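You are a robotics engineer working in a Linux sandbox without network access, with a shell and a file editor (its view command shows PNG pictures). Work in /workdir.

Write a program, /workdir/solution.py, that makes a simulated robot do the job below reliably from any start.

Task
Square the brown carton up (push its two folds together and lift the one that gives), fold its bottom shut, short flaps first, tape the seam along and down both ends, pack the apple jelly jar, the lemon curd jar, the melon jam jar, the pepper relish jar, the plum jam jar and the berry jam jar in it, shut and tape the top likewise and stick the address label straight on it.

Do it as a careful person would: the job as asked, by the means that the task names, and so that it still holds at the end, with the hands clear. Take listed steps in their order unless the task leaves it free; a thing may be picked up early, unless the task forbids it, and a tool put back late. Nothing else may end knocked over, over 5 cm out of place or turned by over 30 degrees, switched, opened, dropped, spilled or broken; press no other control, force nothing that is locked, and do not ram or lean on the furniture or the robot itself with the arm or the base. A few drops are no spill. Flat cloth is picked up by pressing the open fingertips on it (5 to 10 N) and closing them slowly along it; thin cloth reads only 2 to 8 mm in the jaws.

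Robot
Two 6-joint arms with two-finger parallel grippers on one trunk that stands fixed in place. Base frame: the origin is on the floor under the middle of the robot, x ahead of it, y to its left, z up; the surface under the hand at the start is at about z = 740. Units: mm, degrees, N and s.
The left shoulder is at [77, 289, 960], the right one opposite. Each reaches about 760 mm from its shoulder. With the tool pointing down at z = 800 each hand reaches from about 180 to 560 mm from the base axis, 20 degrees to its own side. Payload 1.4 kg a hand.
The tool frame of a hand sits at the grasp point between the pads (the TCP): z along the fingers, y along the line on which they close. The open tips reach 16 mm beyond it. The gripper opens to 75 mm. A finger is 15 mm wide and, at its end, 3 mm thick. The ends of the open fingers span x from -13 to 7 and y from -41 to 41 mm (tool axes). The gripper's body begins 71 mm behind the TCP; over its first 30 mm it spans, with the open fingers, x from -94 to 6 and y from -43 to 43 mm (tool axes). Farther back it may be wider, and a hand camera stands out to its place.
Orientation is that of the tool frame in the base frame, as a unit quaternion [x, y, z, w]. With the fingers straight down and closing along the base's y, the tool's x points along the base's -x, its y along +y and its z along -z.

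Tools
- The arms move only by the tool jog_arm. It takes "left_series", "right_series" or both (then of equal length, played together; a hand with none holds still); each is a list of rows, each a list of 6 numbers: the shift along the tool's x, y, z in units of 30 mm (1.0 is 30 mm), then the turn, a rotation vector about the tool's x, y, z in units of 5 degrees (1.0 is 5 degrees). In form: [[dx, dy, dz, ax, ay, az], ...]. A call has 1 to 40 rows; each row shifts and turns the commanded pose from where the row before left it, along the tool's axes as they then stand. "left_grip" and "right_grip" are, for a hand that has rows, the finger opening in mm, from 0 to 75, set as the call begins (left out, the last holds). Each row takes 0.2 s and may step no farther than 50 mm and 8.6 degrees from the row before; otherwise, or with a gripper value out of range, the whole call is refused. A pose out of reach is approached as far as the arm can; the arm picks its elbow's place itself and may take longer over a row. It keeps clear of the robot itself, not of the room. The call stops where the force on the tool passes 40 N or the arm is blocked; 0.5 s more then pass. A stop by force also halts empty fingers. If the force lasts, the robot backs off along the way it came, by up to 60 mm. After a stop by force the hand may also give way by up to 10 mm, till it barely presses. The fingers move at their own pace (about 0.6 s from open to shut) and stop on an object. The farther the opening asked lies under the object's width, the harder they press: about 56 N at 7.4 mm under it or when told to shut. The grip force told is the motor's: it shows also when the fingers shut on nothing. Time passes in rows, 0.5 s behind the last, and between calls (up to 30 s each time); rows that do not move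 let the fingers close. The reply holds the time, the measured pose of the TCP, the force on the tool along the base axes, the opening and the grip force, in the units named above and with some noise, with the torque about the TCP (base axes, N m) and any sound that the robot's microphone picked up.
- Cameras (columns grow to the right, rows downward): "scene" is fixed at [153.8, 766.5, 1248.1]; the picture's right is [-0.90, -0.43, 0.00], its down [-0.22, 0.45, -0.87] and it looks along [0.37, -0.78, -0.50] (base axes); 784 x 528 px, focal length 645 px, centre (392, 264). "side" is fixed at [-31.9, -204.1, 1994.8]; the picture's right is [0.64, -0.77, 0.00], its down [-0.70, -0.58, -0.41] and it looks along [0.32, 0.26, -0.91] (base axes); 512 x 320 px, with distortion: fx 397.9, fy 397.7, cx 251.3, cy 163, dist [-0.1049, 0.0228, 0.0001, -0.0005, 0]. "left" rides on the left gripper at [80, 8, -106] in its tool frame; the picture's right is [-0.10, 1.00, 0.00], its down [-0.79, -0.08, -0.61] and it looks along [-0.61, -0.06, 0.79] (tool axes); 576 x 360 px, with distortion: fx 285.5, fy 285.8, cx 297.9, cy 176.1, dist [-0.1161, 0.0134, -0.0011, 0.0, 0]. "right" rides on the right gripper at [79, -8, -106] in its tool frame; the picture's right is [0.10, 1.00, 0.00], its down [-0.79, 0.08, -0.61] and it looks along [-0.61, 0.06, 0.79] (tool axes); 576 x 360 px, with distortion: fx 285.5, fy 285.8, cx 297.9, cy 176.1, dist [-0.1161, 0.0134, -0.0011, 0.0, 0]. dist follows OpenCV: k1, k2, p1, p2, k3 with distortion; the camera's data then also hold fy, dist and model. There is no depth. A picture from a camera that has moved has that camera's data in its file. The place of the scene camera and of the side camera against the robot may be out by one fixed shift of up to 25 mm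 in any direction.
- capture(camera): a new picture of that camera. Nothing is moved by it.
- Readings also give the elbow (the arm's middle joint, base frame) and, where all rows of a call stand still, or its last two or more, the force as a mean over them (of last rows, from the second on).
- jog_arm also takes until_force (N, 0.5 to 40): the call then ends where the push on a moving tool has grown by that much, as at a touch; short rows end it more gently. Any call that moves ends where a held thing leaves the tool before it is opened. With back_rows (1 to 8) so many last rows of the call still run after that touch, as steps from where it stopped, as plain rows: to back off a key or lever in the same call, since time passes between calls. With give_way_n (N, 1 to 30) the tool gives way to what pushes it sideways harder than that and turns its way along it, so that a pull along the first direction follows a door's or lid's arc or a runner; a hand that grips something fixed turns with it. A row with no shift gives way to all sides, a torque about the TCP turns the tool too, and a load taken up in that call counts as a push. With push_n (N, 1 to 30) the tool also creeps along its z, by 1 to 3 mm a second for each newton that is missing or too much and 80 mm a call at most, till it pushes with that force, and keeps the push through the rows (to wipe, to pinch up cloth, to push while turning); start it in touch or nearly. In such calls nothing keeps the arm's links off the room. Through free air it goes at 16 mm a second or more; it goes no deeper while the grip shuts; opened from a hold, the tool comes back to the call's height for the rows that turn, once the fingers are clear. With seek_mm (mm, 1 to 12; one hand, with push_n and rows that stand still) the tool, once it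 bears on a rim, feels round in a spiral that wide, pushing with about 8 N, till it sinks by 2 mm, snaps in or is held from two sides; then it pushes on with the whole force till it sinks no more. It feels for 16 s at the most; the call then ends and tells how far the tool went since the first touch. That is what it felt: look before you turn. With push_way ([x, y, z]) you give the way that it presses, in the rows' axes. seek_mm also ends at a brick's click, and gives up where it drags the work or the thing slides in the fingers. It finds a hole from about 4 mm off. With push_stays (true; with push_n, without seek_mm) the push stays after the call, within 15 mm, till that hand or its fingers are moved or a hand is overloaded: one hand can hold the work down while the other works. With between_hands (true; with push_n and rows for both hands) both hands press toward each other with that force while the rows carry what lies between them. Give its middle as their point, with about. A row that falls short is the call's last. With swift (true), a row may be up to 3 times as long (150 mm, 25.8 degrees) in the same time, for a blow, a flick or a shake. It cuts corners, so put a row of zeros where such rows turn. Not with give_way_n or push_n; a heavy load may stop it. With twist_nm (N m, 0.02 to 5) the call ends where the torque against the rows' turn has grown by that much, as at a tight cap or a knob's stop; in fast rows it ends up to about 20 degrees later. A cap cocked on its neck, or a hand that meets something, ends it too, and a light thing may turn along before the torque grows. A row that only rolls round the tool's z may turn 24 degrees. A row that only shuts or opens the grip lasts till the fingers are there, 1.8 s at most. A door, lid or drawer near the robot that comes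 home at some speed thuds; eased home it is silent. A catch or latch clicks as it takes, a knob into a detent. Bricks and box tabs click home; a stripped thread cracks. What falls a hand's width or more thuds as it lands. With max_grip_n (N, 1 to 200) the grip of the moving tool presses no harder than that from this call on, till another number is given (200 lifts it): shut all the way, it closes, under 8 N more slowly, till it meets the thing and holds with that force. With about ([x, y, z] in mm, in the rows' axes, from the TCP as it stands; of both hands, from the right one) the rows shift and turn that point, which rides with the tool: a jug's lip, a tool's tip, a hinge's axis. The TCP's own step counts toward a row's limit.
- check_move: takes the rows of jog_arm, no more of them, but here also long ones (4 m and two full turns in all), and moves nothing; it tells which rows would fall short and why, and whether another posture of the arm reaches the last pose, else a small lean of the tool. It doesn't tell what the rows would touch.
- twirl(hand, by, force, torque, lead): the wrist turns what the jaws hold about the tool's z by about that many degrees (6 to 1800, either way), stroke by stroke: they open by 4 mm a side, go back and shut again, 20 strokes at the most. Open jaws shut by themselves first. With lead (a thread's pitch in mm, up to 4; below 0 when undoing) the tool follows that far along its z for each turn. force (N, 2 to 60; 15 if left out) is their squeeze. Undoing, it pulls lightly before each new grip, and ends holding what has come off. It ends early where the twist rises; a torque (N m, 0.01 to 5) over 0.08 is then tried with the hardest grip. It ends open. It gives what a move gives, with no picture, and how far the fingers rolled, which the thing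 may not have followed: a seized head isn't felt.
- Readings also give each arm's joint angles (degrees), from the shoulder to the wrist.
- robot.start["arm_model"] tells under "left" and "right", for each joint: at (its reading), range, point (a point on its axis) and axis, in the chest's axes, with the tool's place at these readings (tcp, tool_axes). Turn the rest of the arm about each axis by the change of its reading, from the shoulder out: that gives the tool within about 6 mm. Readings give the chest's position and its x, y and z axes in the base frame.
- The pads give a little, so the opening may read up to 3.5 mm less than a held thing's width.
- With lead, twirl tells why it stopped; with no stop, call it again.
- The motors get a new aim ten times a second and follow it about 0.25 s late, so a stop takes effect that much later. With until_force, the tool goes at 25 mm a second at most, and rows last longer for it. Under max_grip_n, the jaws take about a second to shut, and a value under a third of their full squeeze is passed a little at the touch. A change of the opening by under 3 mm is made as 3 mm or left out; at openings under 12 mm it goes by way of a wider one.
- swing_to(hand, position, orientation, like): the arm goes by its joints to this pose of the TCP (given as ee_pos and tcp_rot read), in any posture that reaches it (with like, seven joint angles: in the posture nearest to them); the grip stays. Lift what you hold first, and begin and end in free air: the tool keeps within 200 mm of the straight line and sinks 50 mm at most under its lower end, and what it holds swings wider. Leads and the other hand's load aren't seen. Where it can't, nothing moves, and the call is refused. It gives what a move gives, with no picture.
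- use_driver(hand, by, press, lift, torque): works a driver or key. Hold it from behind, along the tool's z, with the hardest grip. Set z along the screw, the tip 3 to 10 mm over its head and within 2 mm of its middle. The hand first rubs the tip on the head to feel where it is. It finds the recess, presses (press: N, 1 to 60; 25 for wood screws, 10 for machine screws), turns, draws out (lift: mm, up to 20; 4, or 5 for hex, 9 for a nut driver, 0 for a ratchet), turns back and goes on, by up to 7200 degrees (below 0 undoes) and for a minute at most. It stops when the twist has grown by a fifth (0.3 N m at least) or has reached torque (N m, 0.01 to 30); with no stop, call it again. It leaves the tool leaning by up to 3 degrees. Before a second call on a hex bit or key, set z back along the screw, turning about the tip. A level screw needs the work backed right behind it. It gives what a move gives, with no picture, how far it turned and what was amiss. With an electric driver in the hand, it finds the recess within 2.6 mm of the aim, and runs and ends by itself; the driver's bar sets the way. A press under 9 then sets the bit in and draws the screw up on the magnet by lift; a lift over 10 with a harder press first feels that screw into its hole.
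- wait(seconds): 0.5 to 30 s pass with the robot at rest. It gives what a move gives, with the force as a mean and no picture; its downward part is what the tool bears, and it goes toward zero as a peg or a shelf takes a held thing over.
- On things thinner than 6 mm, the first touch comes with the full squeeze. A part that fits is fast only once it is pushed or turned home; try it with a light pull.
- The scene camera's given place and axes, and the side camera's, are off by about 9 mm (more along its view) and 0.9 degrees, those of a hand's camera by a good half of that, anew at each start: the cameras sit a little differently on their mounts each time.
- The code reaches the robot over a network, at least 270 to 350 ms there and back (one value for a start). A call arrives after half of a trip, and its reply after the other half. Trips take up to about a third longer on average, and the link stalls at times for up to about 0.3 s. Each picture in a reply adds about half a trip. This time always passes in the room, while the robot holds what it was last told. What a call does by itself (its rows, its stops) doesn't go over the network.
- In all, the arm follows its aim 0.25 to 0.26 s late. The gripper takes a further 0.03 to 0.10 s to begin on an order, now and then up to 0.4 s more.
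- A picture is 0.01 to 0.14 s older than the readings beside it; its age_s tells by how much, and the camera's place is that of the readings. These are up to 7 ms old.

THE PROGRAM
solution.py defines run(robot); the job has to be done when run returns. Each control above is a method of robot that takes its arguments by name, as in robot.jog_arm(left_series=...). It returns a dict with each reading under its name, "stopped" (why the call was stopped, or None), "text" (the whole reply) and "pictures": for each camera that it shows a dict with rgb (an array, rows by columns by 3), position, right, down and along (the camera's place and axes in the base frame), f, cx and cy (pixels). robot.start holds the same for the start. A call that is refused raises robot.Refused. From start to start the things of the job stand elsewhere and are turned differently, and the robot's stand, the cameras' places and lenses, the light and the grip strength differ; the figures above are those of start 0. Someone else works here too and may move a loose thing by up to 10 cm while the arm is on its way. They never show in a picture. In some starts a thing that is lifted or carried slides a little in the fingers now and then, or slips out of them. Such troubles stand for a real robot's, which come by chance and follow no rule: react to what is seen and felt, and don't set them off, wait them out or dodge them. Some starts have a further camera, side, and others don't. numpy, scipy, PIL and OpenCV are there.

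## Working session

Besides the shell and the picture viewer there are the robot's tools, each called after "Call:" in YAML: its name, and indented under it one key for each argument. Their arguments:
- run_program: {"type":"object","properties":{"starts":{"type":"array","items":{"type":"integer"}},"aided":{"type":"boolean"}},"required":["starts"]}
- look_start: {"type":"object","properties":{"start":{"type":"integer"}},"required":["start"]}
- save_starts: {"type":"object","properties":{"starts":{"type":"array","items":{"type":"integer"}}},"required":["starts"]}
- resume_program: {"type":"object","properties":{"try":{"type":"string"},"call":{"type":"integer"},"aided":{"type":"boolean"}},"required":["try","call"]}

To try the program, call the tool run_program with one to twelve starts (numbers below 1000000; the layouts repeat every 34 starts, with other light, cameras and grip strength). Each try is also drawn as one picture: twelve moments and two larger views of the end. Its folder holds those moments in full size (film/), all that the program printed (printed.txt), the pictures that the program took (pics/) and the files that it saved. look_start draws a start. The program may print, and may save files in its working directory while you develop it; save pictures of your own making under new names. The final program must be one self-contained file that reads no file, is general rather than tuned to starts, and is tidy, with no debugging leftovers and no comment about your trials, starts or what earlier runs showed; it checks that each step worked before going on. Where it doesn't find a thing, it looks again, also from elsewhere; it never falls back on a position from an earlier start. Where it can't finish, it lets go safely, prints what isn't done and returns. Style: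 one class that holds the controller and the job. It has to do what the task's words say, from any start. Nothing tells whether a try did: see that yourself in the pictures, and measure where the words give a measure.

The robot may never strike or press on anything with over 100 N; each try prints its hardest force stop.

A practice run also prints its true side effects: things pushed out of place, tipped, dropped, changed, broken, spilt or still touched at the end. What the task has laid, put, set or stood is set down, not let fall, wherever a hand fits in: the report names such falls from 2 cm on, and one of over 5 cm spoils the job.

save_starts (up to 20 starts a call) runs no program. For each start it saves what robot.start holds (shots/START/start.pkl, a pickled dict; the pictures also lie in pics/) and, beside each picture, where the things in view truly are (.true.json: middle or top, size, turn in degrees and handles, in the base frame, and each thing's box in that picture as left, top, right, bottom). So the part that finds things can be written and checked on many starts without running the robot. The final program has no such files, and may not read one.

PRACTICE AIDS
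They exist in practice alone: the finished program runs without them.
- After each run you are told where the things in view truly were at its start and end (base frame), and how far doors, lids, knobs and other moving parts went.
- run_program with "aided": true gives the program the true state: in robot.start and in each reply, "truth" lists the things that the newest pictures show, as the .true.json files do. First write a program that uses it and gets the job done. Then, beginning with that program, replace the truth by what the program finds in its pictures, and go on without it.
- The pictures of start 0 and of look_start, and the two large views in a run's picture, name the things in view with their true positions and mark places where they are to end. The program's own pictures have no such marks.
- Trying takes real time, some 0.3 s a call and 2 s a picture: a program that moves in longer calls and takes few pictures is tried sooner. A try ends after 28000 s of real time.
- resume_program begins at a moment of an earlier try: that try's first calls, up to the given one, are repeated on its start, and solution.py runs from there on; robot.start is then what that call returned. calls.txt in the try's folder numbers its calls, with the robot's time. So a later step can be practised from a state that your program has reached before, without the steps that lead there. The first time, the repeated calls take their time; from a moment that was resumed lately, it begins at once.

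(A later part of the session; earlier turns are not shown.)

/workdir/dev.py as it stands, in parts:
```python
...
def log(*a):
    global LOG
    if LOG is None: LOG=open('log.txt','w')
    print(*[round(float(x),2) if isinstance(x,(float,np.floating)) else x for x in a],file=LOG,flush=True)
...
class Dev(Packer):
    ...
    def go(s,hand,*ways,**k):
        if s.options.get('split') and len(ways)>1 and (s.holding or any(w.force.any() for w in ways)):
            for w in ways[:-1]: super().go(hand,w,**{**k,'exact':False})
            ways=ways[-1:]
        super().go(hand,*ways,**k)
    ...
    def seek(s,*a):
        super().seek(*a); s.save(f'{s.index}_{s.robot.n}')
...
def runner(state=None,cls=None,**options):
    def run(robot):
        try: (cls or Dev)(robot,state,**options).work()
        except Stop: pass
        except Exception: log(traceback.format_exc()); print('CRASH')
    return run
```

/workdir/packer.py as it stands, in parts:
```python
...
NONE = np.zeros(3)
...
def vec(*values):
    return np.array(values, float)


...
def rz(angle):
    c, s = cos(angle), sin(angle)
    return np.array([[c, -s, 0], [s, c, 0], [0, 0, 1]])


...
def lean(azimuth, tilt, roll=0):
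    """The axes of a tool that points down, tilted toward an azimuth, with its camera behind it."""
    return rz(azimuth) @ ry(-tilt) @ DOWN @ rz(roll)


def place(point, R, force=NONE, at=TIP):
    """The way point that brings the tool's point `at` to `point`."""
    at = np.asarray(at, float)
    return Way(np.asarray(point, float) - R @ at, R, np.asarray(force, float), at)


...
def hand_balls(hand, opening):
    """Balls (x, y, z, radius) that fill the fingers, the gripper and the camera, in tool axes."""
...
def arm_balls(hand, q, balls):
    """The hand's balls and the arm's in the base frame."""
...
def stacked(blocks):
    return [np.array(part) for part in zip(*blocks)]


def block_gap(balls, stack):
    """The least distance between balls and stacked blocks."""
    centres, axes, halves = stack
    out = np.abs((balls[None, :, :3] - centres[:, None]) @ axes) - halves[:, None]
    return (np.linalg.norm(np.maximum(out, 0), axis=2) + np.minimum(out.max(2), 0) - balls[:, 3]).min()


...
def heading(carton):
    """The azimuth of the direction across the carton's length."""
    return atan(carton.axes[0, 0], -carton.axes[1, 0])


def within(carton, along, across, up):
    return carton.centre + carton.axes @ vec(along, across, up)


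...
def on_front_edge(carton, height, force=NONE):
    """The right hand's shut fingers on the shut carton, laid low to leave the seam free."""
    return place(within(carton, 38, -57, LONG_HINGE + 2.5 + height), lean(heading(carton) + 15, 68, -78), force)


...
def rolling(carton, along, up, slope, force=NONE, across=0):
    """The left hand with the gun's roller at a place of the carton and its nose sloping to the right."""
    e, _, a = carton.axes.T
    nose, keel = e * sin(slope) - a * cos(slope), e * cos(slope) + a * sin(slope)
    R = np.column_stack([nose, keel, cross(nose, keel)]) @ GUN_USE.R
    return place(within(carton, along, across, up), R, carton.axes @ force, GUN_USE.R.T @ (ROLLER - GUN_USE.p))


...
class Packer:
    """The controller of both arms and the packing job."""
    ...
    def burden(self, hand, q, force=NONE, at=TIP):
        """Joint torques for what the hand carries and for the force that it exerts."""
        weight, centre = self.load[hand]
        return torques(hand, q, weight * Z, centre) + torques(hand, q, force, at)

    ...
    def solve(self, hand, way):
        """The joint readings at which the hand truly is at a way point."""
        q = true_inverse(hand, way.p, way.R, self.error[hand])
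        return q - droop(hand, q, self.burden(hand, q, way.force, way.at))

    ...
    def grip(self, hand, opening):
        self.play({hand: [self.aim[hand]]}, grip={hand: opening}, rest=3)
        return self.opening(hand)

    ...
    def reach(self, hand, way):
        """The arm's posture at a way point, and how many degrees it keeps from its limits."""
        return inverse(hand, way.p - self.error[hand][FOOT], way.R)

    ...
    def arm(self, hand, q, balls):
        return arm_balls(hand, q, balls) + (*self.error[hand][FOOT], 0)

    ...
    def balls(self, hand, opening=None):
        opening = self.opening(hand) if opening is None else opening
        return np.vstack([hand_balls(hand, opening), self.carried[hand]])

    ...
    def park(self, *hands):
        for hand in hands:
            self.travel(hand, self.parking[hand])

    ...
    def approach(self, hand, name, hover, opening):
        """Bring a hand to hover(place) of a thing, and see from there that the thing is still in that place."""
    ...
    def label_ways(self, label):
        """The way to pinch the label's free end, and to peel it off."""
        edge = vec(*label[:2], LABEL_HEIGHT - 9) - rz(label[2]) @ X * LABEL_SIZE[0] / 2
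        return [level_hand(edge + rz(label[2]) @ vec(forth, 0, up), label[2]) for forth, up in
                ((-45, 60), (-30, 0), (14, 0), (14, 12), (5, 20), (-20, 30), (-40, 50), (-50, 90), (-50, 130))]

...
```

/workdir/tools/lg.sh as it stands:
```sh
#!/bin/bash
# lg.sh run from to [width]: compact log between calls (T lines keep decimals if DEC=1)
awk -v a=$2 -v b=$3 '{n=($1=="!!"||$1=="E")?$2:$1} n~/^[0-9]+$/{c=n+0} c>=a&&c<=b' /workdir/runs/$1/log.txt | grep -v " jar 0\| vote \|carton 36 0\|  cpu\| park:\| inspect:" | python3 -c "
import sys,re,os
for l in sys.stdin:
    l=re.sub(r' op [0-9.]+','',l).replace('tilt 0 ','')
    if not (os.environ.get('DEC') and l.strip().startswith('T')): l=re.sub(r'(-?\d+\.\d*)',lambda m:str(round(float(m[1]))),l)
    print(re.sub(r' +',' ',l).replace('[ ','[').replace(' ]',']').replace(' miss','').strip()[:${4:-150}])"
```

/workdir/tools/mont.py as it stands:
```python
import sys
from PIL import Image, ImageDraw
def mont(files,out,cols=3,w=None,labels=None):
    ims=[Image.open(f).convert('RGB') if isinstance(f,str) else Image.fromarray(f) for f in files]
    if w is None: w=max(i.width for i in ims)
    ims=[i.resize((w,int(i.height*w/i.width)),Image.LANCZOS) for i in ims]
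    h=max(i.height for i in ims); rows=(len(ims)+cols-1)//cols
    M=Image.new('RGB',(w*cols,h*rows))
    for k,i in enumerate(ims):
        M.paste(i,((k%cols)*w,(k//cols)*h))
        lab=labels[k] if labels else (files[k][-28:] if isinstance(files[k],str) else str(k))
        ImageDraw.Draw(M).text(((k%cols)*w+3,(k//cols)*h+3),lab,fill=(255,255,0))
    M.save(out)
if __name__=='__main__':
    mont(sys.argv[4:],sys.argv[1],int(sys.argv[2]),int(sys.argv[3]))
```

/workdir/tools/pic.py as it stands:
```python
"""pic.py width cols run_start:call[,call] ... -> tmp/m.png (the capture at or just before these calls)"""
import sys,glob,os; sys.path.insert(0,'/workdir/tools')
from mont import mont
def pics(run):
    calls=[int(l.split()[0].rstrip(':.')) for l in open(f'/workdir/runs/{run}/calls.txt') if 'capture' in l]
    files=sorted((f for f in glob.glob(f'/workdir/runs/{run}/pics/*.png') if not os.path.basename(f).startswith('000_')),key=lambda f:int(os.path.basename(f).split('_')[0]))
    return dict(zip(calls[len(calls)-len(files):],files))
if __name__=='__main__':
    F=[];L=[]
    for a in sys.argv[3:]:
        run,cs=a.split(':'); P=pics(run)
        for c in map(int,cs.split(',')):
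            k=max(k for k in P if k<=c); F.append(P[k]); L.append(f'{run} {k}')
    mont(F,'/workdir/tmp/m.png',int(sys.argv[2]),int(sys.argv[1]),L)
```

```bash
cd /workdir && cat src/30_shapes.py | sed -n 1,101p; grep -n "swing_to" -r lib.py old exp tmp/*.py 2>/dev/null | head; sed -n 733,737p runs/119_start1/calls.txt | cut -c1-250
```

```text
# ---------------------------------------------------------------- shapes, to keep clear of things

Block = namedtuple("Block", "centre axes half")
TABLE = 740.0
CLEAR = 25.0
ROBOT_BODY = [Block(vec(0, 0, 795), np.eye(3), vec(172, 430, 60)), Block(vec(-50, 0, 1200), np.eye(3), vec(70, 70, 400))]
ROBOT_BODY += [Block(shoulder(hand) - 40 * Z, np.eye(3), vec(50, 50, 80)) for hand in HANDS]
TABLE_TOP = Block(vec(500, 0, TABLE - 500), np.eye(3), vec(2000, 2000, 500))


def hand_balls(hand, opening):
    """Balls (x, y, z, radius) that fill the fingers, the gripper and the camera, in tool axes."""
    finger = [(-3, 1, 9, 8), (-5, 3, -8, 10), (-7, 5, -28, 13), (-28, 6, -38, 12), (-8, 8, -48, 14),
              (-50, 8, -54, 13), (-10, 24, -68, 16), (-44, 22, -68, 16), (-78, 22, -68, 16)]
    balls = [(x, s * (opening / 2 + y), z, r) for x, y, z, r in finger for s in (-1, 1)]
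    balls += [(x, y, -87, 21) for x in (-14, -44, -74) for y in (-24, 24)]
    side = 8 * SIDE[hand]
    return np.array(balls + [(-44, 0, -120, 32), (-44, 0, -160, 34), (12, side, -135, 14),
                             (45, side, -128, 12), (80, side, -115, 22)], float)


def moved(balls, p, R):
    return np.column_stack([p + balls[:, :3] @ R.T, balls[:, 3]])


def arm_balls(hand, q, balls):
    """The hand's balls and the arm's in the base frame."""
    p, R, points, axes = chain(hand, q)
    motor, ahead = SIDE[hand] * axes[4], unit(points[3] - points[2])
    elbow = points[2] + ahead * 35 + cross(ahead, axes[2]) * 45
    wrist = [points[4] + motor * 64, points[4] + motor * 20, (points[3] + points[4]) / 2]
    links = [*wrist, *np.linspace(points[3], elbow, 6), *np.linspace(points[2], points[1], 6)[:-1]]
    return np.vstack([moved(balls, p, R), np.column_stack([links, [36, 33, 35, 48, 46, 45, 45, 47, 52, 46, 45, 45, 45, 45]])])


def gap(a, b):
    """The least distance between two sets of balls."""
    return (np.linalg.norm(a[:, None, :3] - b[:, :3], axis=2) - a[:, None, 3] - b[:, 3]).min()


def stacked(blocks):
    return [np.array(part) for part in zip(*blocks)]


def block_gap(balls, stack):
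    """The least distance between balls and stacked blocks."""
    centres, axes, halves = stack
    out = np.abs((balls[None, :, :3] - centres[:, None]) @ axes) - halves[:, None]
    return (np.linalg.norm(np.maximum(out, 0), axis=2) + np.minimum(out.max(2), 0) - balls[:, 3]).min()


def hits(eye, points, blocks):
    """Which rays from an eye through points meet a block."""
    centres, axes, halves = stacked(blocks)
    start, along = (eye - centres)[:, None] @ axes, (points - eye) @ axes + 1e-9
    middle, half = -start / along, halves[:, None] / np.abs(along)
    return ((middle - half).max(2) < (middle + half).min(2)).any(0)


def standing(place_on_table, yaw, size):
    """A block that stands on the table."""
    return Block(vec(*place_on_table[:2], TABLE + size[2] / 2), rz(yaw), vec(*size) / 2)


def route(start, goal, clearance, extra):
    """Joint waypoints of a short path between two postures that keeps CLEAR, or less near its
    ends where they have less. `extra` are postures worth passing through."""
    weights = vec(1, 1, 1, 0.5, 0.5, 0.3)
    ends = [(q, clearance(q) - 2) for q in (start, goal)]

    def free(q, need):
        return clearance(q) >= min(need, *(c + np.linalg.norm((q - end) * weights) for end, c in ends))

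    def passable(a, b, need):
        count = 2 + int(np.linalg.norm((b - a) * weights) / 2)
        return all(free(a + (b - a) * t, need) for t in rng.permutation(np.linspace(0, 1, count + 1)[1:-1]))

    rng = np.random.default_rng(0)
    for need, samples in ((CLEAR, 0), (CLEAR, 80), (CLEAR / 2, 160), (3, 240)):
        drawn = [start + (goal - start) * np.clip(rng.uniform(-0.3, 1.3), 0, 1)
                 + rng.normal(size=6) * rng.uniform(3, 25) for _ in range(samples)]
        nodes = np.array([start, goal] + [q for q in np.clip(extra + drawn, LOW + (4, 4, 22, 4, 4, 4), HIGH - 4) if free(q, need)])
        cost = np.linalg.norm((nodes[:, None] - nodes) * weights, axis=2) + 5
        known = set()
        for _ in range(400):
            before = dijkstra(cost, indices=1, return_predecessors=True)[1]
            if before[0] < 0:
                break
            path = [0]
            while path[-1] != 1:
                path.append(before[path[-1]])
            for a, b in zip(path, path[1:]):
                if (a, b) not in known and not passable(nodes[a], nodes[b], need):
                    cost[a, b] = cost[b, a] = 0
                    break
                known.add((a, b))
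            else:
                return nodes[path]
    return None
old/dev.py:108:    for h in HANDS: r=robot.swing_to(hand=h,position=r[h+'_ee_pos'],orientation=r[h+'_tcp_rot']) if not globals().__setitem__('_a'+h,(r[h+'_ee_pos'],r[h+'_tcp_rot'])) else 0
old/dev_old.py:108:    for h in HANDS: r=robot.swing_to(hand=h,position=r[h+'_ee_pos'],orientation=r[h+'_tcp_rot']) if not globals().__setitem__('_a'+h,(r[h+'_ee_pos'],r[h+'_tcp_rot'])) else 0
733 1957.7 s jog_arm
734 1959.3 s jog_arm
735 1965.0 s jog_arm
736 1965.4 s capture
737 1966.8 s jog_arm
```

```bash
cd /workdir && cat tools/fake.py; ls runs/119_start1/*.state | xargs -n1 basename | tr '\n' ' '
```

```text
"""Offline check of the planners: perfect robot, places known."""
import sys,pickle,time,traceback; sys.path.insert(0,'/workdir')
from packer import *
np.set_printoptions(precision=0,suppress=True,linewidth=200)
LAY=pickle.load(open('/workdir/tmp/layouts.pkl','rb'))
class Rb:
    class Refused(Exception): pass
    def __init__(s,st): s.start=st
class Fake(Packer):
    def __init__(s,n,verbose=False):
        s.q={}; s.op={h:75. for h in HANDS}; s.n=n; s.verbose=verbose
        st=pickle.load(open(f'/workdir/shots/{n}/start.pkl','rb')); super().__init__(Rb(st))
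        s.rowsum=0; s.calls=0; s.pics=0; s.worst={}
    def joints(s,h):
        return s.q[h] if h in s.q else super().joints(h)
    def pose(s,h): return s.way[h][:2] if h in s.way else super().pose(h)
    def opening(s,h): return s.op[h]
    def low(s,k,v):
        if v<s.worst.get(k,(1e9,))[0]: s.worst[k]=(v,[f.name+':'+str(f.lineno) for f in traceback.extract_stack()[::-1] if f.filename.endswith('packer.py') and f.name not in('move','go','play','aims_along','feel')][:2])
    def aims_along(s,h,ways):
        s.pend=getattr(s,'pend',{}); s.pend[h]=list(ways); return super().aims_along(h,ways)
    def play(s,aims,grip=None,rest=1):
        s.calls+=1; s.rowsum+=max(map(len,aims.values()))+rest; pend=getattr(s,'pend',{}); s.pend={}
        for h,o in (grip or {}).items(): s.op[h]=o
        for h in aims: s.q[h]=s.meant[h]
        n=max([len(w) for w in pend.values()]+[0])
        for k in range(0,n,2):
            W={h:(pend[h][min(k,len(pend[h])-1)] if h in pend else s.way[h]) for h in HANDS}; A={}
            for h in HANDS:
                q,m=inverse(h,*W[h][:2]); A[h]=arm_balls(h,q,s.balls(h))
                if h in pend:
                    s.low('reach',m)
                    s.low('body',block_gap(A[h][:-3],stacked(ROBOT_BODY)))
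                    for name,(x,y,yaw) in s.places.items():
                        if name in(s.holding,'flat','table edge',getattr(s,'target',None)): continue
                        s.low(name if name not in JAR_HUES else 'jar',block_gap(A[h][:-3],stacked(placed_blocks(KINDS[name].solid,vec(x,y,0),rz(yaw)))))
            s.low('arms',gap(A['left'],A['right']))
    def settle(s,*h): s.calls+=1; s.rowsum+=3
    def look(s,*c): s.pics+=len(c); return []
    def locate(s,name,views,reach): s.target=name; return True
    def fitted(s,views,guess,reach): return guess,1.
    def take(s,hand,name,width,weight=0,centre=NONE,balls=()):
        s.op[hand]=width; s.holding,s.load[hand],s.carried[hand]=name,(weight,centre),np.reshape(balls,(-1,4)); s.taken=hand,s.way[hand],width
    def feel(s,ways,tries=2):
        s.move({h:[w] for h,w in ways.items()},step=5); return dict.fromkeys(ways,0.)
    def survey(s):
        s.choose_parking(s.view_of("scene",s.robot.start["pictures"]["scene"])); s.park(*HANDS)
        s.places={k:v.copy() for k,v in LAY[s.n].items()}
def check(n,verbose=False,upto=None):
    d=Fake(n,verbose); out=[]; t0=time.process_time()
    for text,step in d.steps()[:upto]:
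        d.worst={}; t=time.process_time(); c=d.calls
        try: step()
        except d.Failed as e:
            out.append(f'   FAILED {text}: {e} '+str([f.name+':'+str(f.lineno) for f in traceback.extract_tb(e.__traceback__)][1:])); break
        finally:
            bad={k:(round(v),w) for k,(v,w) in d.worst.items() if v<{'reach':2,'arms':-3,'body':3}.get(k,3)}
            if bad or verbose: out.append(f'   {text}: cpu {time.process_time()-t:.0f} calls {d.calls-c} {bad} '+(f'carton {d.carton.centre}' if d.carton and verbose else ''))
    print(n,f'cpu {time.process_time()-t0:.0f} calls {d.calls} rows {d.rowsum} pics {d.pics}',*out,sep='\n',flush=True)
    return d
if __name__=='__main__':
    a=[x for x in sys.argv[1:] if x!='-v']; upto=None
    if a and a[0].startswith('u'): upto=int(a.pop(0)[1:])
    for n in map(int,a): check(n,'-v' in sys.argv,upto)
1.state 10.state 10_437.state 11.state 11_451.state 12.state 12_469.state 12_497.state 12_523.state 12_552.state 12_578.state 12_603.state 13.state 13_630.state 14.state 14_653.state 15.state 15_674.state 16.state 17.state 17_728.state 2.state 2_184.state 2_198.state 2_211.state 2_225.state 2_239.state 2_251.state 3.state 3_271.state 4.state 4_288.state 5.state 5_308.state 6.state 6_327.state 7.state 7_346.state 8.state 9.state 9_399.state 
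```

```bash
cd /workdir && cat > tmp/ld.py <<'E'
import sys,pickle,glob; sys.path.insert(0,'/workdir')
from packer import *
np.set_printoptions(precision=0,suppress=True,linewidth=200)
def load(f):
    d=Packer.__new__(Packer); d.__dict__.update(pickle.load(open(f if f.startswith('runs') else f'runs/{f}.state','rb'))); return d
E
cat > tmp/a1.py <<'E'
from ld import *
for n in (1,18,26,2,10,20,4):
  for st in ('9','17'):
    fs=sorted(glob.glob(f'runs/119_start{n}/{st}_*.state'))
    if not fs: continue
    d=load(fs[0]); c=d.carton
    hold=on_front_edge(c,0); R=d.arm('right',d.reach('right',hold)[0],hand_balls('right',0))
    stages=((-150,100,15,NONE,15),(0,95,15,NONE,15),(70,90,17,NONE,7),(140,84,20),(140,55,16),(136,2,15),(121,42,15),(97,65,18))
    out=[]
    for s in stages:
        q,m=d.reach('left',rolling(c,*s)); L=d.arm('left',q,d.balls('left'))
        D=np.linalg.norm(L[:,None,:3]-R[:,:3],axis=2)-L[:,None,3]-R[:,3]; i,j=np.unravel_index(D.argmin(),D.shape)
        out.append(f'{D.min():.0f}({i-len(L)},{j-len(R)})')
    print(n,st,c.centre,round(heading(c)),*out)
E
python tmp/a1.py
```

```text
1 9 [397. -12. 866.] 4 150(-19,-27) 61(-21,-43) 49(-21,-43) 82(-26,-10) 75(-26,-11) 37(-26,-15) 58(-26,-25) 53(-21,-43)
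1 17 [402. -17. 794.] -3 150(-19,-27) 61(-21,-43) 49(-21,-43) 42(-11,-6) 28(-11,-6) 24(-11,-8) 37(-11,-7) 53(-21,-43)
18 9 [459. -63. 866.] 0 150(-19,-27) 61(-21,-43) 49(-21,-43) 77(-26,-14) 76(-26,-14) 37(-26,-15) 58(-26,-25) 48(-26,-14)
18 17 [462. -37. 794.] 0 150(-19,-27) 61(-21,-43) 49(-21,-43) 41(-11,-6) 30(-11,-6) 31(-11,-7) 39(-11,-6) 49(-26,-14)
26 9 [409. -40. 866.] 4 150(-19,-27) 61(-21,-43) 49(-21,-43) 79(-26,-14) 77(-26,-25) 37(-26,-15) 58(-26,-25) 50(-26,-14)
26 17 [404. -14. 794.] -3 150(-19,-27) 61(-21,-43) 49(-21,-43) 48(-11,-6) 34(-11,-6) 29(-11,-8) 43(-11,-7) 53(-21,-43)
2 9 [393. -35. 866.] 1 150(-19,-27) 61(-21,-43) 49(-21,-43) 80(-26,-10) 74(-26,-11) 37(-26,-15) 58(-26,-25) 53(-21,-43)
2 17 [416.  24. 794.] -2 150(-19,-27) 61(-21,-43) 49(-21,-43) 62(-11,-6) 45(-11,-7) 35(-11,-8) 52(-11,-7) 53(-21,-43)
10 9 [384. -14. 866.] 1 150(-19,-27) 61(-21,-43) 49(-21,-43) 73(-26,-10) 67(-26,-11) 37(-26,-15) 58(-26,-25) 53(-21,-43)
10 17 [405.  34. 794.] -2 150(-19,-27) 61(-21,-43) 49(-21,-43) 61(-26,-10) 45(-11,-7) 34(-11,-8) 53(-11,-7) 53(-21,-43)
20 9 [388. -20. 866.] 4 150(-19,-27) 61(-21,-43) 49(-21,-43) 82(-26,-10) 74(-26,-11) 37(-26,-15) 58(-26,-25) 53(-21,-43)
20 17 [436.  -9. 794.] -2 150(-19,-27) 61(-21,-43) 49(-21,-43) 53(-11,-6) 40(-11,-6) 33(-11,-8) 47(-11,-7) 53(-21,-43)
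4 9 [408. -43. 866.] 3 150(-19,-27) 61(-21,-43) 49(-21,-43) 80(-26,-14) 77(-26,-25) 37(-26,-15) 58(-26,-25) 51(-26,-14)
4 17 [438.  -4. 794.] -1 150(-19,-27) 61(-21,-43) 49(-21,-43) 56(-11,-6) 42(-11,-6) 36(-11,-8) 50(-11,-7) 53(-21,-43)
```

```bash
cd /workdir && cat > tmp/a1.py <<'E'
from ld import *
def aim(d,h,w):
    q=d.solve(h,w); return q+GIVE*d.burden(h,q,w.force,w.at)
def hold_(c,al,az,tilt=68,roll=-78): return place(within(c, al, -57, LONG_HINGE + 2.5), lean(heading(c) + az, tilt, roll), -9*Z)
stages=((0,95,15,NONE,15),(70,90,17,NONE,7),(140,84,20),(140,55,16),(136,2,15),(121,2,15,-4.5*X),(121,42,15),(97,65,18),(0,65,18),(-88,65,18))
for n,st in ((1,'17'),(18,'17'),(26,'17'),(20,'17'),(10,'17'),(4,'17'),(1,'9'),(18,'9')):
    d=load(sorted(glob.glob(f'runs/119_start{n}/{st}_*.state'))[0]); c=d.carton
    Lq=[aim(d,'left',rolling(c,*s)) for s in stages]; Lc=[arm_balls('left',q,d.balls('left')) for q in Lq]
    Lt=[d.arm('left',d.reach('left',rolling(c,*s))[0],d.balls('left')) for s in stages]
    print(n,st,c.centre)
    for al in (38,10,60):
        o=[]
        for az in (0,15,25,35,45):
            w=hold_(c,al,az); q,m=d.reach('right',w); Rt=d.arm('right',q,hand_balls('right',0)); Rc=arm_balls('right',aim(d,'right',w),hand_balls('right',0))
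            o.append(f'az{az}: cmd {min(gap(L[-14:],Rc[-14:]) for L in Lc):.0f} true {min(gap(L,Rt) for L in Lt):.0f} m {m:.0f} body {block_gap(Rt[:-3],stacked(ROBOT_BODY)):.0f} |')
        print('  ',al,*o)
E
python tmp/a1.py
```

```text
1 17 [402. -17. 794.]
   38 az0: cmd 8 true -0 m 27 body 31 | az15: cmd 26 true 24 m 26 body 33 | az25: cmd 30 true 16 m 19 body 33 | az35: cmd 24 true 8 m 13 body 32 | az45: cmd 12 true 4 m 9 body 28 |
   10 az0: cmd -3 true -10 m 26 body 32 | az15: cmd 15 true 12 m 32 body 33 | az25: cmd 22 true 22 m 25 body 33 | az35: cmd 22 true 23 m 19 body 34 | az45: cmd 14 true 14 m 15 body 34 |
   60 az0: cmd 17 true 9 m 28 body 30 | az15: cmd 34 true 13 m 21 body 33 | az25: cmd 33 true 6 m 14 body 33 | az35: cmd 22 true 3 m 9 body 26 | az45: cmd 11 true 2 m 5 body 9 |
18 17 [462. -37. 794.]
   38 az0: cmd 10 true 16 m 37 body 64 | az15: cmd 17 true 27 m 27 body 56 | az25: cmd 17 true 16 m 20 body 52 | az35: cmd 19 true 8 m 15 body 51 | az45: cmd 22 true 3 m 15 body 54 |
   10 az0: cmd 7 true 11 m 36 body 64 | az15: cmd 14 true 23 m 32 body 58 | az25: cmd 13 true 26 m 24 body 54 | az35: cmd 12 true 24 m 19 body 52 | az45: cmd 16 true 7 m 17 body 55 |
   60 az0: cmd 14 true 22 m 33 body 64 | az15: cmd 21 true 13 m 22 body 55 | az25: cmd 22 true 6 m 16 body 51 | az35: cmd 27 true 3 m 13 body 47 | az45: cmd 23 true 2 m 13 body 47 |
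26 17 [404. -14. 794.]
   38 az0: cmd 0 true 4 m 27 body 33 | az15: cmd 20 true 27 m 27 body 33 | az25: cmd 24 true 16 m 20 body 33 | az35: cmd 16 true 8 m 15 body 34 | az45: cmd 8 true 4 m 11 body 31 |
   10 az0: cmd -11 true -5 m 26 body 34 | az15: cmd 9 true 16 m 34 body 33 | az25: cmd 17 true 27 m 27 body 33 | az35: cmd 17 true 24 m 21 body 35 | az45: cmd 7 true 14 m 17 body 36 |
   60 az0: cmd 11 true 14 m 28 body 32 | az15: cmd 30 true 13 m 22 body 33 | az25: cmd 24 true 6 m 16 body 33 | az35: cmd 16 true 3 m 10 body 30 | az45: cmd 9 true 2 m 7 body 13 |
20 17 [436.  -9. 794.]
   38 az0: cmd 20 true 10 m 31 body 48 | az15: cmd 37 true 27 m 30 body 44 | az25: cmd 43 true 16 m 23 body 45 | az35: cmd 46 true 8 m 19 body 49 | az45: cmd 40 true 4 m 16 body 49 |
   10 az0: cmd 11 true 1 m 29 body 48 | az15: cmd 27 true 21 m 36 body 45 | az25: cmd 34 true 27 m 29 body 46 | az35: cmd 37 true 24 m 24 body 50 | az45: cmd 38 true 12 m 20 body 50 |
   60 az0: cmd 29 true 19 m 32 body 47 | az15: cmd 46 true 13 m 25 body 44 | az25: cmd 50 true 6 m 19 body 45 | az35: cmd 46 true 3 m 14 body 49 | az45: cmd 42 true 2 m 12 body 38 |
10 17 [405.  34. 794.]
   38 az0: cmd 20 true 4 m 26 body 34 | az15: cmd 48 true 27 m 37 body 33 | az25: cmd 57 true 16 m 29 body 33 | az35: cmd 54 true 8 m 23 body 35 | az45: cmd 48 true 4 m 19 body 36 |
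   10 az0: cmd 12 true -6 m 25 body 35 | az15: cmd 36 true 20 m 36 body 33 | az25: cmd 45 true 27 m 36 body 34 | az35: cmd 52 true 24 m 29 body 35 | az45: cmd 45 true 15 m 23 body 37 |
   60 az0: cmd 30 true 14 m 26 body 34 | az15: cmd 58 true 13 m 32 body 33 | az25: cmd 62 true 6 m 24 body 33 | az35: cmd 56 true 3 m 18 body 35 | az45: cmd 50 true 2 m 14 body 35 |
4 17 [438.  -4. 794.]
   38 az0: cmd 15 true 14 m 32 body 48 | az15: cmd 30 true 27 m 31 body 45 | az25: cmd 37 true 16 m 25 body 46 | az35: cmd 39 true 8 m 20 body 50 | az45: cmd 32 true 4 m 17 body 49 |
   10 az0: cmd 7 true 6 m 30 body 49 | az15: cmd 21 true 24 m 37 body 45 | az25: cmd 27 true 27 m 30 body 47 | az35: cmd 31 true 24 m 24 body 50 | az45: cmd 31 true 11 m 20 body 50 |
   60 az0: cmd 23 true 23 m 33 body 48 | az15: cmd 38 true 13 m 26 body 45 | az25: cmd 43 true 6 m 20 body 46 | az35: cmd 39 true 3 m 16 body 49 | az45: cmd 34 true 2 m 14 body 42 |
1 9 [397. -12. 866.]
   38 az0: cmd 62 true 36 m 32 body 80 | az15: cmd 95 true 27 m 24 body 85 | az25: cmd 109 true 16 m 17 body 57 | az35: cmd 117 true 8 m 13 body 35 | az45: cmd 118 true 4 m 11 body 24 |
   10 az0: cmd 48 true 28 m 30 body 73 | az15: cmd 78 true 28 m 30 body 81 | az25: cmd 94 true 27 m 23 body 82 | az35: cmd 103 true 24 m 18 body 59 | az45: cmd 110 true 10 m 15 body 43 |
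   60 az0: cmd 76 true 28 m 31 body 86 | az15: cmd 106 true 13 m 19 body 65 | az25: cmd 116 true 6 m 13 body 38 | az35: cmd 120 true 3 m 10 body 19 | az45: cmd 124 true 2 m 8 body 11 |
18 9 [459. -63. 866.]
   38 az0: cmd 54 true 30 m 35 body 118 | az15: cmd 81 true 27 m 24 body 79 | az25: cmd 96 true 16 m 19 body 58 | az35: cmd 108 true 8 m 16 body 46 | az45: cmd 114 true 2 m 15 body 46 |
   10 az0: cmd 43 true 28 m 37 body 110 | az15: cmd 66 true 28 m 29 body 99 | az25: cmd 79 true 27 m 24 body 78 | az35: cmd 90 true 24 m 20 body 62 | az45: cmd 97 true 6 m 19 body 57 |
   60 az0: cmd 65 true 28 m 30 body 102 | az15: cmd 94 true 13 m 20 body 62 | az25: cmd 110 true 6 m 16 body 43 | az35: cmd 122 true 3 m 13 body 36 | az45: cmd 125 true 2 m 13 body 40 |
```

```bash
cd /workdir && tools/lg.sh 119_start2 807 892 200 | grep -v "^J"; echo; tools/lg.sh 119_start4 930 980 200| grep -v "^J"
```

```text
811 label 1 1
811 locate label 36 True [598 -119 4] moved [-2 -1 0] err [-3 -1 0]
E 816 track [416 22 794] yaw -2 corner 92 [90 90 90 90]
T track [416 23 792] yaw -3 corner 87 bt=90 fb=90 ft=90 lt=90 rt=90
817 slide:1539 r [416 -56 889] [0 2 -3]
818 slide:1539 l [415 102 897] [-2 0 5]
819 slide:1540 l [415 101 893] [-2 0 1] r [417 -58 891] [1 0 -1]
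820 slide:1540 l [418 100 892] [1 -2 0] r [414 -61 893] [-2 -2 1]
821 slide:1541 l [411 106 849] [-6 4 2] r [408 -66 851] [-8 -8 4]
822 slide:1541 l [410 106 849] [-6 4 0] r [407 -66 852] [-9 -8 0]
822 feel {'left': -2, 'right': -5}
823 slide:1547 l [411 186 848] [-3 11 0] r [413 13 852] [-3 -2 1]
824 slide:1551 l [414 180 848] [-3 13 -1] r [415 13 852] [-3 -3 0]
825 slide:1551 l [415 176 848] [-2 12 -1] r [413 14 852] [-4 -4 0]
826 slide:1552 l [416 168 898] [-1 4 -1] r [420 19 902] [2 2 1]
E 831 track [420 98 794] yaw -1 corner 94 [90 90 90 90]
T track [420 103 792] yaw -1 corner 87 bb=90 bt=90 ft=90 lt=90 rt=90
T end [420 103 792] yaw -1 corner 87 bb=90 bt=90 ft=90 lt=90 rt=90
MARK 20 call 833 t 2209
== 20 stick the label on
834 approach:1455 r [494 -128 867] [-2 -1 1]
835 approach:1455 r [498 -127 868] [2 0 2]
836 approach:1455 r [498 -127 867] [1 0 1]
837 label 1 1
837 locate label 24 True [598 -118 4] moved [0 0 0] err [-3 -1 0]
838 stick_label:2061 r [513 -124 808] [1 1 2]
839 stick_label:2061 r [513 -124 808] [1 1 2]
840 stick_label:2061 r [510 -126 804] [-2 -1 -2]
841 stick_label:2062 r [555 -120 809] [0 1 3]
!! 842 stopped in row 1 (right hand): the force on the tool passed its limit at 40 N (the readings are from after the stop); th []
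842 take right address label 0 [0 0 0]
842 TROUBLE stick the label on stopped in row 1 (right hand): the force on the tool passed its limit at 40 N (the readings are from after the stop); the commanded pose is now the measured one
at ['stick_label:2063', 'take:1494', 'grip:1099', 'play:1060']
T trouble [420 103 792] yaw -1 corner 87 bb=90 bt=90 fb=90 ft=90 lt=90
844 release:1501 l [364 358 1060] [0 0 0]
845 withdraw:2114 l [353 356 1112] [1 1 -1]
846 release:1501 r [566 -118 828] [0 0 0]
847 withdraw:2114 r [535 -123 854] [-7 -4 -16]
== 20 stick the label on
850 approach:1455 r [488 -130 855] [-8 -3 -11]
851 approach:1455 r [498 -126 866] [2 0 0]
852 approach:1455 r [497 -127 864] [1 -1 -2]
853 label 1 1
853 locate label 24 True [604 -117 3] moved [5 2 -1] err [-2 0 0]
854 stick_label:2061 r [513 -122 800] [-4 0 -6]
855 stick_label:2061 r [514 -121 801] [-2 1 -5]
856 stick_label:2061 r [517 -123 803] [0 -1 -3]
857 stick_label:2062 r [559 -120 806] [-2 -1 0]
858 take:1494 r [568 -118 826] [7 1 20]
858 take right address label 0 [7 1 20]
858 TROUBLE stick the label on the right handed the address label
at ['stick_label:2063', 'take:1495', 'require:970']
T trouble [420 103 792] yaw -1 corner 87 bb=90 bt=90 fb=90 ft=90 lt=90
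860 release:1501 l [365 355 1056] [0 2 -1]
861 withdraw:2114 l [354 353 1108] [1 1 -2]
862 release:1501 r [564 -120 809] [3 -1 3]
863 withdraw:2114 r [533 -122 840] [-4 -2 -9]
== 20 stick the label on
866 approach:1455 r [497 -126 863] [-4 -3 -3]
867 approach:1455 r [502 -123 864] [1 -1 -2]
868 approach:1455 r [502 -123 864] [0 0 -2]
869 label 1 1
869 locate label 24 True [605 -116 3] moved [1 0 0] err [-1 0 0]
870 stick_label:2061 r [518 -122 808] [0 0 2]
871 stick_label:2061 r [518 -120 806] [0 1 0]
872 stick_label:2061 r [519 -120 807] [1 1 1]
873 stick_label:2062 r [560 -118 807] [-1 0 1]
874 take:1494 r [571 -116 826] [9 3 20]
874 take right address label 0 [9 3 20]
875 stick_label:2064 r [499 -123 932] [1 -1 -4]
876 stick_label:2066 r [449 76 945] [2 -2 -2]
877 stick_label:2066 r [446 78 946] [0 0 -1]
878 stick_label:2067 r [446 78 913] [0 0 -4]
879 stick_label:2067 r [446 78 915] [-1 0 -2]
880 stick_label:2067 r [447 79 916] [1 1 -2]
881 stick_label:2068 r [446 64 860] [0 2 5]
882 stick_label:2070 l [451 138 876] [2 0 -1]
883 stick_label:2070 l [447 139 874] [-2 1 -3]
884 stick_label:2070 l [447 139 876] [-2 1 0]
885 stick_label:2071 l [444 139 851] [-5 1 4]
886 stick_label:2072 l [445 110 851] [-4 4 4]
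887 release:1501 r [446 62 859] [0 1 4]
888 stick_label:2074 r [442 -33 877] [-3 -1 -10]
889 stick_label:2075 l [445 65 851] [-3 5 4]
890 stick_label:2076 l [450 159 916] [1 1 -1]
T end [419 103 792] yaw -2 corner 87 bb=90 bt=90 fb=90 ft=90 lb=90 lt=90
MARK 21 call 892 t 2365
== 21 draw the hands back

934 label 1 1
934 locate label 36 True [602 -122 1] moved [-3 -2 0] err [-3 -2 0]
E 939 track [440 -6 794] yaw -1 corner 91 [90 90 90 90]
T track [439 -6 792] yaw -2 corner 87 bb=90 bt=90 fb=90 ft=90 lt=90 rt=90
940 slide:1539 r [439 -86 890] [-1 0 -2]
941 slide:1539 l [442 78 891] [2 4 -1]
942 slide:1540 l [439 75 891] [0 0 -1]
943 slide:1540 r [439 -85 892] [-1 1 0]
944 slide:1541 l [431 78 850] [-9 4 3] r [427 -93 848] [-13 -7 1]
945 slide:1541 l [430 78 850] [-9 4 0] r [427 -93 848] [-13 -7 0]
945 feel {'left': -3, 'right': -1}
946 slide:1547 l [434 185 851] [-1 10 0] r [432 14 850] [-3 -1 1]
947 slide:1551 l [436 178 851] [0 10 1] r [433 13 849] [-4 -3 1]
948 slide:1551 l [436 177 851] [1 11 1] r [433 13 849] [-6 -4 1]
949 slide:1552 l [437 170 900] [2 3 -1] r [438 16 898] [0 -1 0]
E 954 track [446 96 794] yaw -1 corner 92 [90 90 90 90]
T track [445 100 792] yaw -1 corner 87 bb=90 bt=90 ft=90 lt=90 rt=90
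T end [445 100 792] yaw -1 corner 87 bb=90 bt=90 ft=90 lt=90 rt=90
MARK 20 call 956 t 2567
== 20 stick the label on
957 approach:1455 r [499 -126 868] [-1 -3 2]
958 approach:1455 r [500 -126 866] [0 -2 0]
959 approach:1455 r [501 -122 867] [1 1 1]
960 label 1 1
960 locate label 24 True [600 -120 1] moved [-2 1 0] err [-5 0 0]
961 stick_label:2061 r [514 -119 811] [2 2 5]
962 stick_label:2061 r [514 -121 807] [1 0 1]
963 stick_label:2062 r [558 -120 809] [1 1 3]
964 take:1494 r [569 -116 827] [12 4 21]
964 take right address label 0 [12 4 21]
964 TROUBLE stick the label on the right handed the address label
at ['stick_label:2063', 'take:1495', 'require:970']
T trouble [445 100 792] yaw -1 corner 87 bb=90 bt=90 fb=90 ft=90 lb=90 lt=90
966 release:1501 l [389 362 1180] [-1 4 6]
967 withdraw:2114 l [371 359 1216] [4 5 -1]
968 release:1501 r [566 -118 816] [9 2 10]
969 withdraw:2114 r [532 -122 846] [-1 0 -3]
== 20 stick the label on
972 approach:1455 r [497 -121 866] [-1 0 0]
973 label 1 1
973 locate label 24 True [607 -118 0] moved [7 2 0] err [-6 0 0]
974 stick_label:2061 r [521 -118 808] [1 1 2]
975 stick_label:2061 r [522 -118 808] [2 0 2]
976 stick_label:2061 r [518 -119 804] [-2 -1 -2]
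977 stick_label:2062 r [564 -117 806] [0 1 0]
978 take:1494 r [571 -116 826] [8 2 20]
978 take right address label 0 [8 2 20]
978 TROUBLE stick the label on the right handed the address label
at ['stick_label:2063', 'take:1495', 'require:970']
T trouble [445 100 792] yaw -1 corner 87 bb=90 bt=90 fb=90 ft=90 lb=90 lt=90
980 release:1501 l [390 362 1172] [1 4 -2]
```

```bash
cd /workdir && for n in 2 4 10 20; do grep -h "take:1494\|stick_label:2062\|locate label 24" runs/119_start$n/log.txt | tail -9 | grep -B2 "take:1494" | grep -v "^--" | sed 's/  */ /g'; echo; done; grep -n "LABEL\|feeder" src/33_things.py src/38_kinds.py src/36_vision.py src/50_seeing.py; ls runs/119_start4/film
```

```text
 837 locate label 24 True [ 598.2 -118.4 4.3] moved [-0.1 0.5 -0.1] err [-2.9 -0.6 0.1]
 841 stick_label:2062 r [ 555.2 -120.3 808.6] miss [-0.2 1.4 2.6] op 44.3
 at ['stick_label:2063', 'take:1494', 'grip:1099', 'play:1060']
 853 locate label 24 True [ 603.5 -116.6 3.4] moved [ 5.3 1.8 -1. ] err [-1.5 0.2 0.1]
 857 stick_label:2062 r [ 558.7 -119.7 805.6] miss [-2. -0.6 -0.4] op 44.3
 858 take:1494 r [ 567.6 -118.3 826.3] miss [ 7. 0.9 20.3] op 0.0
 869 locate label 24 True [ 604.7 -116.1 3.2] moved [ 1.1 0.5 -0.1] err [-1.4 -0.3 0. ]
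 873 stick_label:2062 r [ 560.5 -118.2 806.7] miss [-1.2 0.4 0.7] op 44.3
 874 take:1494 r [ 571.1 -115.7 826.4] miss [ 9.4 2.8 20.4] op 0.4

 960 locate label 24 True [ 599.9 -120.1 0.7] moved [-2.2 1.4 -0.2] err [-5.4 -0. 0.1]
 963 stick_label:2062 r [ 558.1 -119.8 809. ] miss [1.2 0.9 3. ] op 44.6
 964 take:1494 r [ 568.9 -116.5 827.1] miss [11.9 4.1 21.1] op 0.0
 973 locate label 24 True [ 606.8 -117.6 0.5] moved [ 6.9 2.5 -0.3] err [-5.5 0.5 -0.2]
 977 stick_label:2062 r [ 563.7 -117.1 806.5] miss [-0.2 0.9 0.5] op 44.2
 978 take:1494 r [ 571.4 -115.8 825.9] miss [ 7.6 2.2 19.9] op 0.0
 989 locate label 24 True [ 607. -117.4 0.4] moved [ 0.2 0.2 -0. ] err [-5.2 0.7 0.8]
 991 stick_label:2062 r [ 565.2 -117.1 808.2] miss [1.1 0.6 2.2] op 44.2
 992 take:1494 r [ 572.3 -116. 826.3] miss [ 8.3 1.8 20.3] op 0.0

 594 take:1494 r [ 278.7 -409.4 777. ] miss [-1.1 -0.1 -1. ] op 50.0
 618 take:1494 l [299.9 71.4 900.6] miss [ 1.9 -0.9 -0.4] op 2.8
 642 take:1494 r [326.4 -39.1 902.4] miss [-1.1 -0.5 1.4] op 2.5
 669 take:1494 l [481.4 118.7 898.2] miss [ 1. -0.5 0.5] op 2.8
 691 take:1494 l [425.9 433. 744.9] miss [-0.4 0.2 0.2] op 21.8
 748 take:1494 l [435. 432.2 750.7] miss [ 0.1 0.2 -0.9] op 21.8
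 775 locate label 24 True [ 590.1 -182.3 12.6] moved [-2.4 3.1 0.2] err [-2. 0.4 0.1]
 779 stick_label:2062 r [ 552.5 -191. 811.9] miss [4.3 0.6 5.9] op 44.0
 780 take:1494 r [ 558.8 -189. 827.4] miss [10.7 2.6 21.4] op 0.2

 583 take:1494 r [ 277.7 -393.3 776.9] miss [-4.6 4.1 -1.1] op 49.8
 607 take:1494 l [327.5 56.6 903.7] miss [-1.6 1.2 2.7] op 2.6
 631 take:1494 r [356.2 -81.6 901.9] miss [-0.6 -0.5 0.9] op 2.6
 658 take:1494 l [510.3 76.8 902.9] miss [-0.1 -0.6 5.2] op 2.7
 680 take:1494 l [470. 355.3 744.8] miss [ 0. -0.5 0. ] op 21.8
 740 take:1494 l [474.4 350.5 752.8] miss [ 0.9 -0.1 1.2] op 21.8
 766 locate label 24 True [ 597. -249.3 5.6] moved [-1.8 -1.6 -0.5] err [-4. -1.4 -0.5]
 770 stick_label:2062 r [ 556.8 -253.6 807.9] miss [ 2.6 -0.1 1.9] op 43.9
 771 take:1494 r [ 566.7 -253.6 824.6] miss [12.5 -0. 18.6] op 0.2

src/33_things.py:12:LABEL_SIZE, LABEL_HEIGHT = vec(114, 76), TABLE + 75
src/38_kinds.py:17:    "label": Kind(rectangle(Z * LABEL_HEIGHT, LABEL_SIZE), white_tone,
src/38_kinds.py:18:                  (standing((26, 0), 0, (120, 120, 75)), Block(Z * LABEL_HEIGHT, np.eye(3), vec(57, 38, 1)))),
00_0s.png
01_170s.png
02_437s.png
03_1021s.png
04_1379s.png
05_1579s.png
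06_1852s.png
07_2092s.png
08_2301s.png
09_2564s.png
10_2586s.png
11_2671s.png
```

```bash
cd /workdir && grep -h -B8 -A3 "address label 0" runs/11[23]_start0/log.txt | sed 's/  */ /g' | cut -c1-150; ls runs/119_start4/pics | tail -8; python - <<'E'
import json,glob
print(json.load(open(sorted(glob.glob('/workdir/shots/4/pics/*scene.true.json'))[0])).__class__)
T=json.load(open(sorted(glob.glob('/workdir/shots/4/pics/*scene.true.json'))[0]))
T=T if isinstance(T,list) else list(T.values())[0]
for t in T:
    if 'label' in str(t): print(t)
E
```

```text
 991 approach:1435 r [ 444.1 -159. 867.2] miss [ 0.7 -1.4 1.2] op 44.2
 992 label 0.84 0.89
 992 locate label 24 True [ 544.2 -156.7 0.1] moved [-1.2 0.2 -0.3] err [-3. 1. -0.1]
 993 stick_label:2024 r [ 459.7 -153.9 808.5] miss [2.5 3. 2.5] op 44.2
 994 stick_label:2024 r [ 454.9 -159. 803.5] miss [-2.3 -2.1 -2.5] op 44.2
 995 stick_label:2024 r [ 460.3 -157.3 807. ] miss [ 3.1 -0.4 1. ] op 44.2
 996 stick_label:2025 r [ 504.5 -155. 811.4] miss [3.3 1.8 5.4] op 44.2
 997 take:1472 r [ 513.3 -152.9 826.6] miss [12.1 3.9 20.6] op 0.3
 997 take right address label 0.3 miss [12.1 3.9 20.6]
 998 stick_label:2027 r [ 510.1 -154.4 827.8] miss [8.9 2.4 9.8] op 0.3
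 999 stick_label:2027 r [ 496. -156.1 830.6] miss [3.8 0.7 4.6] op 0.3
 1000 stick_label:2027 r [ 468.4 -157.1 836.5] miss [ 1.2 -0.2 0.5] op 0.3
981_scene.json
981_scene.png
986_right.json
986_right.png
990_right.json
990_right.png
991_scene.json
991_scene.png
<class 'dict'>Traceback (most recent call last):
  File "<stdin>", line 5, in <module>
TypeError: 'float' object is not iterable
```

```bash
cd /workdir && python tools/pic.py 576 2 119_start4:960,973 && python - <<'E'
from PIL import Image
a=Image.open('/workdir/tmp/m.png'); print(a.size)
E
```

```text
(1152, 360)
```

View /workdir/tmp/m.png

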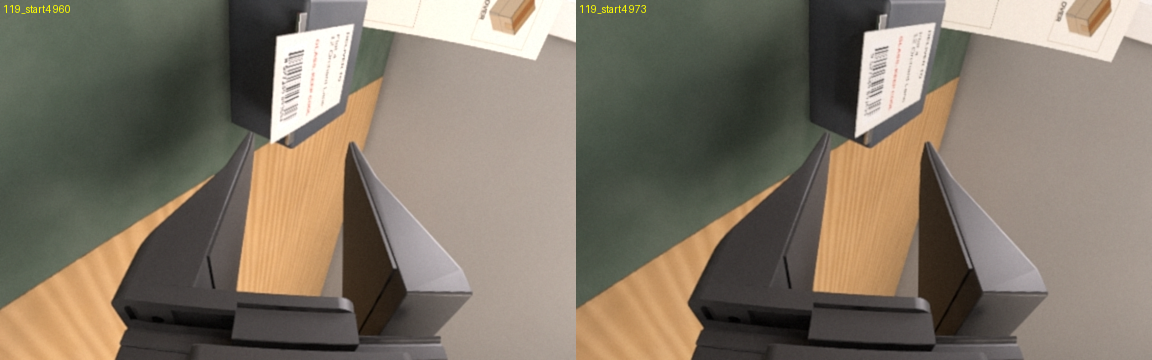

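```bash
cd /workdir && grep MARK runs/119_start4/log.txt | head -3; grep MARK runs/119_start2/log.txt | head -3; cat > solution.py <<'E'
import sys; sys.path.insert(0,'/workdir')
from dev import *
class X1(Dev):
    def work(s):
        s.park("left"); s.seek("right","label")
        for forth,up in ((14,0),(8,-8)):
            s.approach("right", "label", lambda label: s.label_ways(label)[0], 44)
            _, before, pinch, *peel = s.label_ways(s.places["label"])
            d=rz(s.places["label"][2])@vec(forth-14,0,up)
            s.go("right", before._replace(p=before.p+Z*up), exact=True)
            s.go("right", pinch._replace(p=pinch.p+d), step=6); s.robot.capture(camera='right')
            for op in (36,28,20,12):
                s.grip("right",op); log(s.reading['right_ft_force']); s.robot.capture(camera='right')
            s.grip("right",44); s.go("right",before)
run=runner(cls=X1,verbose=1)
E
```

```text
MARK 1 call 77 t 211.4
MARK 2 call 186 t 438.8
MARK 3 call 377 t 1022.1
MARK 1 call 77 t 216.3
MARK 2 call 190 t 456.7
MARK 3 call 265 t 689.8
```

Call:
resume_program:
  try: "119_start4"
  call: 186
  aided: true

```text
start 4: the program ran to its end; ended at 499 s after 38 calls; force stops 0; side effects: none; picture: runs/120_start4/film.png
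truly, at the start (base frame, mm): brown carton middle [490.0, 201.0, 742.0], turned 23.0 degrees; apple jelly jar middle [350.0, -17.0, 761.0], turned -98.0 degrees; brown carton inside top [508.0, 160.0, 818.0], turned 23.0 degrees; lemon curd jar middle [350.0, -185.0, 761.0], turned 5.0 degrees; melon jam jar middle [446.0, -189.0, 761.0], turned -134.0 degrees; pepper relish jar middle [484.0, -24.0, 761.0], turned 65.0 degrees; plum jam jar middle [645.0, 47.0, 761.0], turned -66.0 degrees; berry jam jar middle [406.0, -108.0, 761.0], turned -96.0 degrees; address label middle [606.0, -119.0, 815.0], turned -89.0 degrees; brown carton left wall middle [463.0, 189.0, 748.0], turned to 2.0 degrees (shut 90.0, open 0.0); brown carton left bottom flap middle [495.0, 111.0, 748.0], turned to 0.0 degrees (shut 90.0, open 0.0); brown carton left top flap middle [430.0, 267.0, 748.0], turned to 0.0 degrees (shut 90.0, open 0.0); brown carton front bottom flap middle [525.0, 119.0, 742.0], turned to 0.0 degrees (shut 90.0, open 0.0); brown carton front top flap middle [456.0, 283.0, 742.0], turned to 0.0 degrees (shut 90.0, open 0.0); label feeder middle [632.0, -119.0, 777.0], turned -89.0 degrees
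truly, at the end (base frame, mm): brown carton middle [490.0, 201.0, 742.0], turned 23.0 degrees; apple jelly jar middle [419.0, -413.0, 761.0], turned 173.0 degrees; brown carton inside top [508.0, 160.0, 818.0], turned 23.0 degrees; lemon curd jar middle [421.0, -580.0, 761.0], turned -125.0 degrees; melon jam jar middle [337.0, -580.0, 761.0], turned -134.0 degrees; pepper relish jar middle [340.0, -497.0, 761.0], turned -5.0 degrees; plum jam jar middle [343.0, -418.0, 761.0], turned -147.0 degrees; berry jam jar middle [419.0, -500.0, 761.0], turned -178.0 degrees; address label middle [606.0, -119.0, 815.0], turned -89.0 degrees; label feeder middle [632.0, -119.0, 777.0], turned -89.0 degrees; brown carton left bottom flap middle [495.0, 111.0, 748.0], turned to 0.0 degrees (shut 90.0, open 0.0); brown carton front bottom flap middle [525.0, 119.0, 742.0], turned to 0.0 degrees (shut 90.0, open 0.0); brown carton left wall middle [463.0, 189.0, 748.0], turned to 2.0 degrees (shut 90.0, open 0.0); brown carton back bottom flap middle [663.0, 177.0, 751.0], turned to 0.0 degrees (shut 90.0, open 0.0); brown carton left top flap middle [430.0, 267.0, 748.0], turned to 0.0 degrees (shut 90.0, open 0.0); brown carton back wall middle [629.0, 259.0, 751.0], turned to 178.0 degrees (shut 90.0, open 0.0)
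truly, parts that move: brown carton left wall turns from 90 (shut) to 0 (open) degrees: 2 at the start, 2 to 2 on the way, 2 at the end; brown carton left bottom flap turns from 90 (shut) to 0 (open) degrees: 0 at the start, 0 to 0 on the way, 0 at the end; brown carton left top flap turns from 90 (shut) to 0 (open) degrees: 0 at the start, 0 to 0 on the way, 0 at the end; brown carton front bottom flap turns from 90 (shut) to 0 (open) degrees: 0 at the start, 0 to 0 on the way, 0 at the end; brown carton front top flap turns from 90 (shut) to 0 (open) degrees: 0 at the start, 0 to 0 on the way, 0 at the end; brown carton back top flap turns from 90 (shut) to 0 (open) degrees: 0 at the start, 0 to 0 on the way, 0 at the end; brown carton back wall turns from 90 (shut) to 0 (open) degrees: 178 at the start, 178 to 178 on the way, 178 at the end; brown carton right top flap turns from 90 (shut) to 0 (open) degrees: -0 at the start, -0 to -0 on the way, -0 at the end
```

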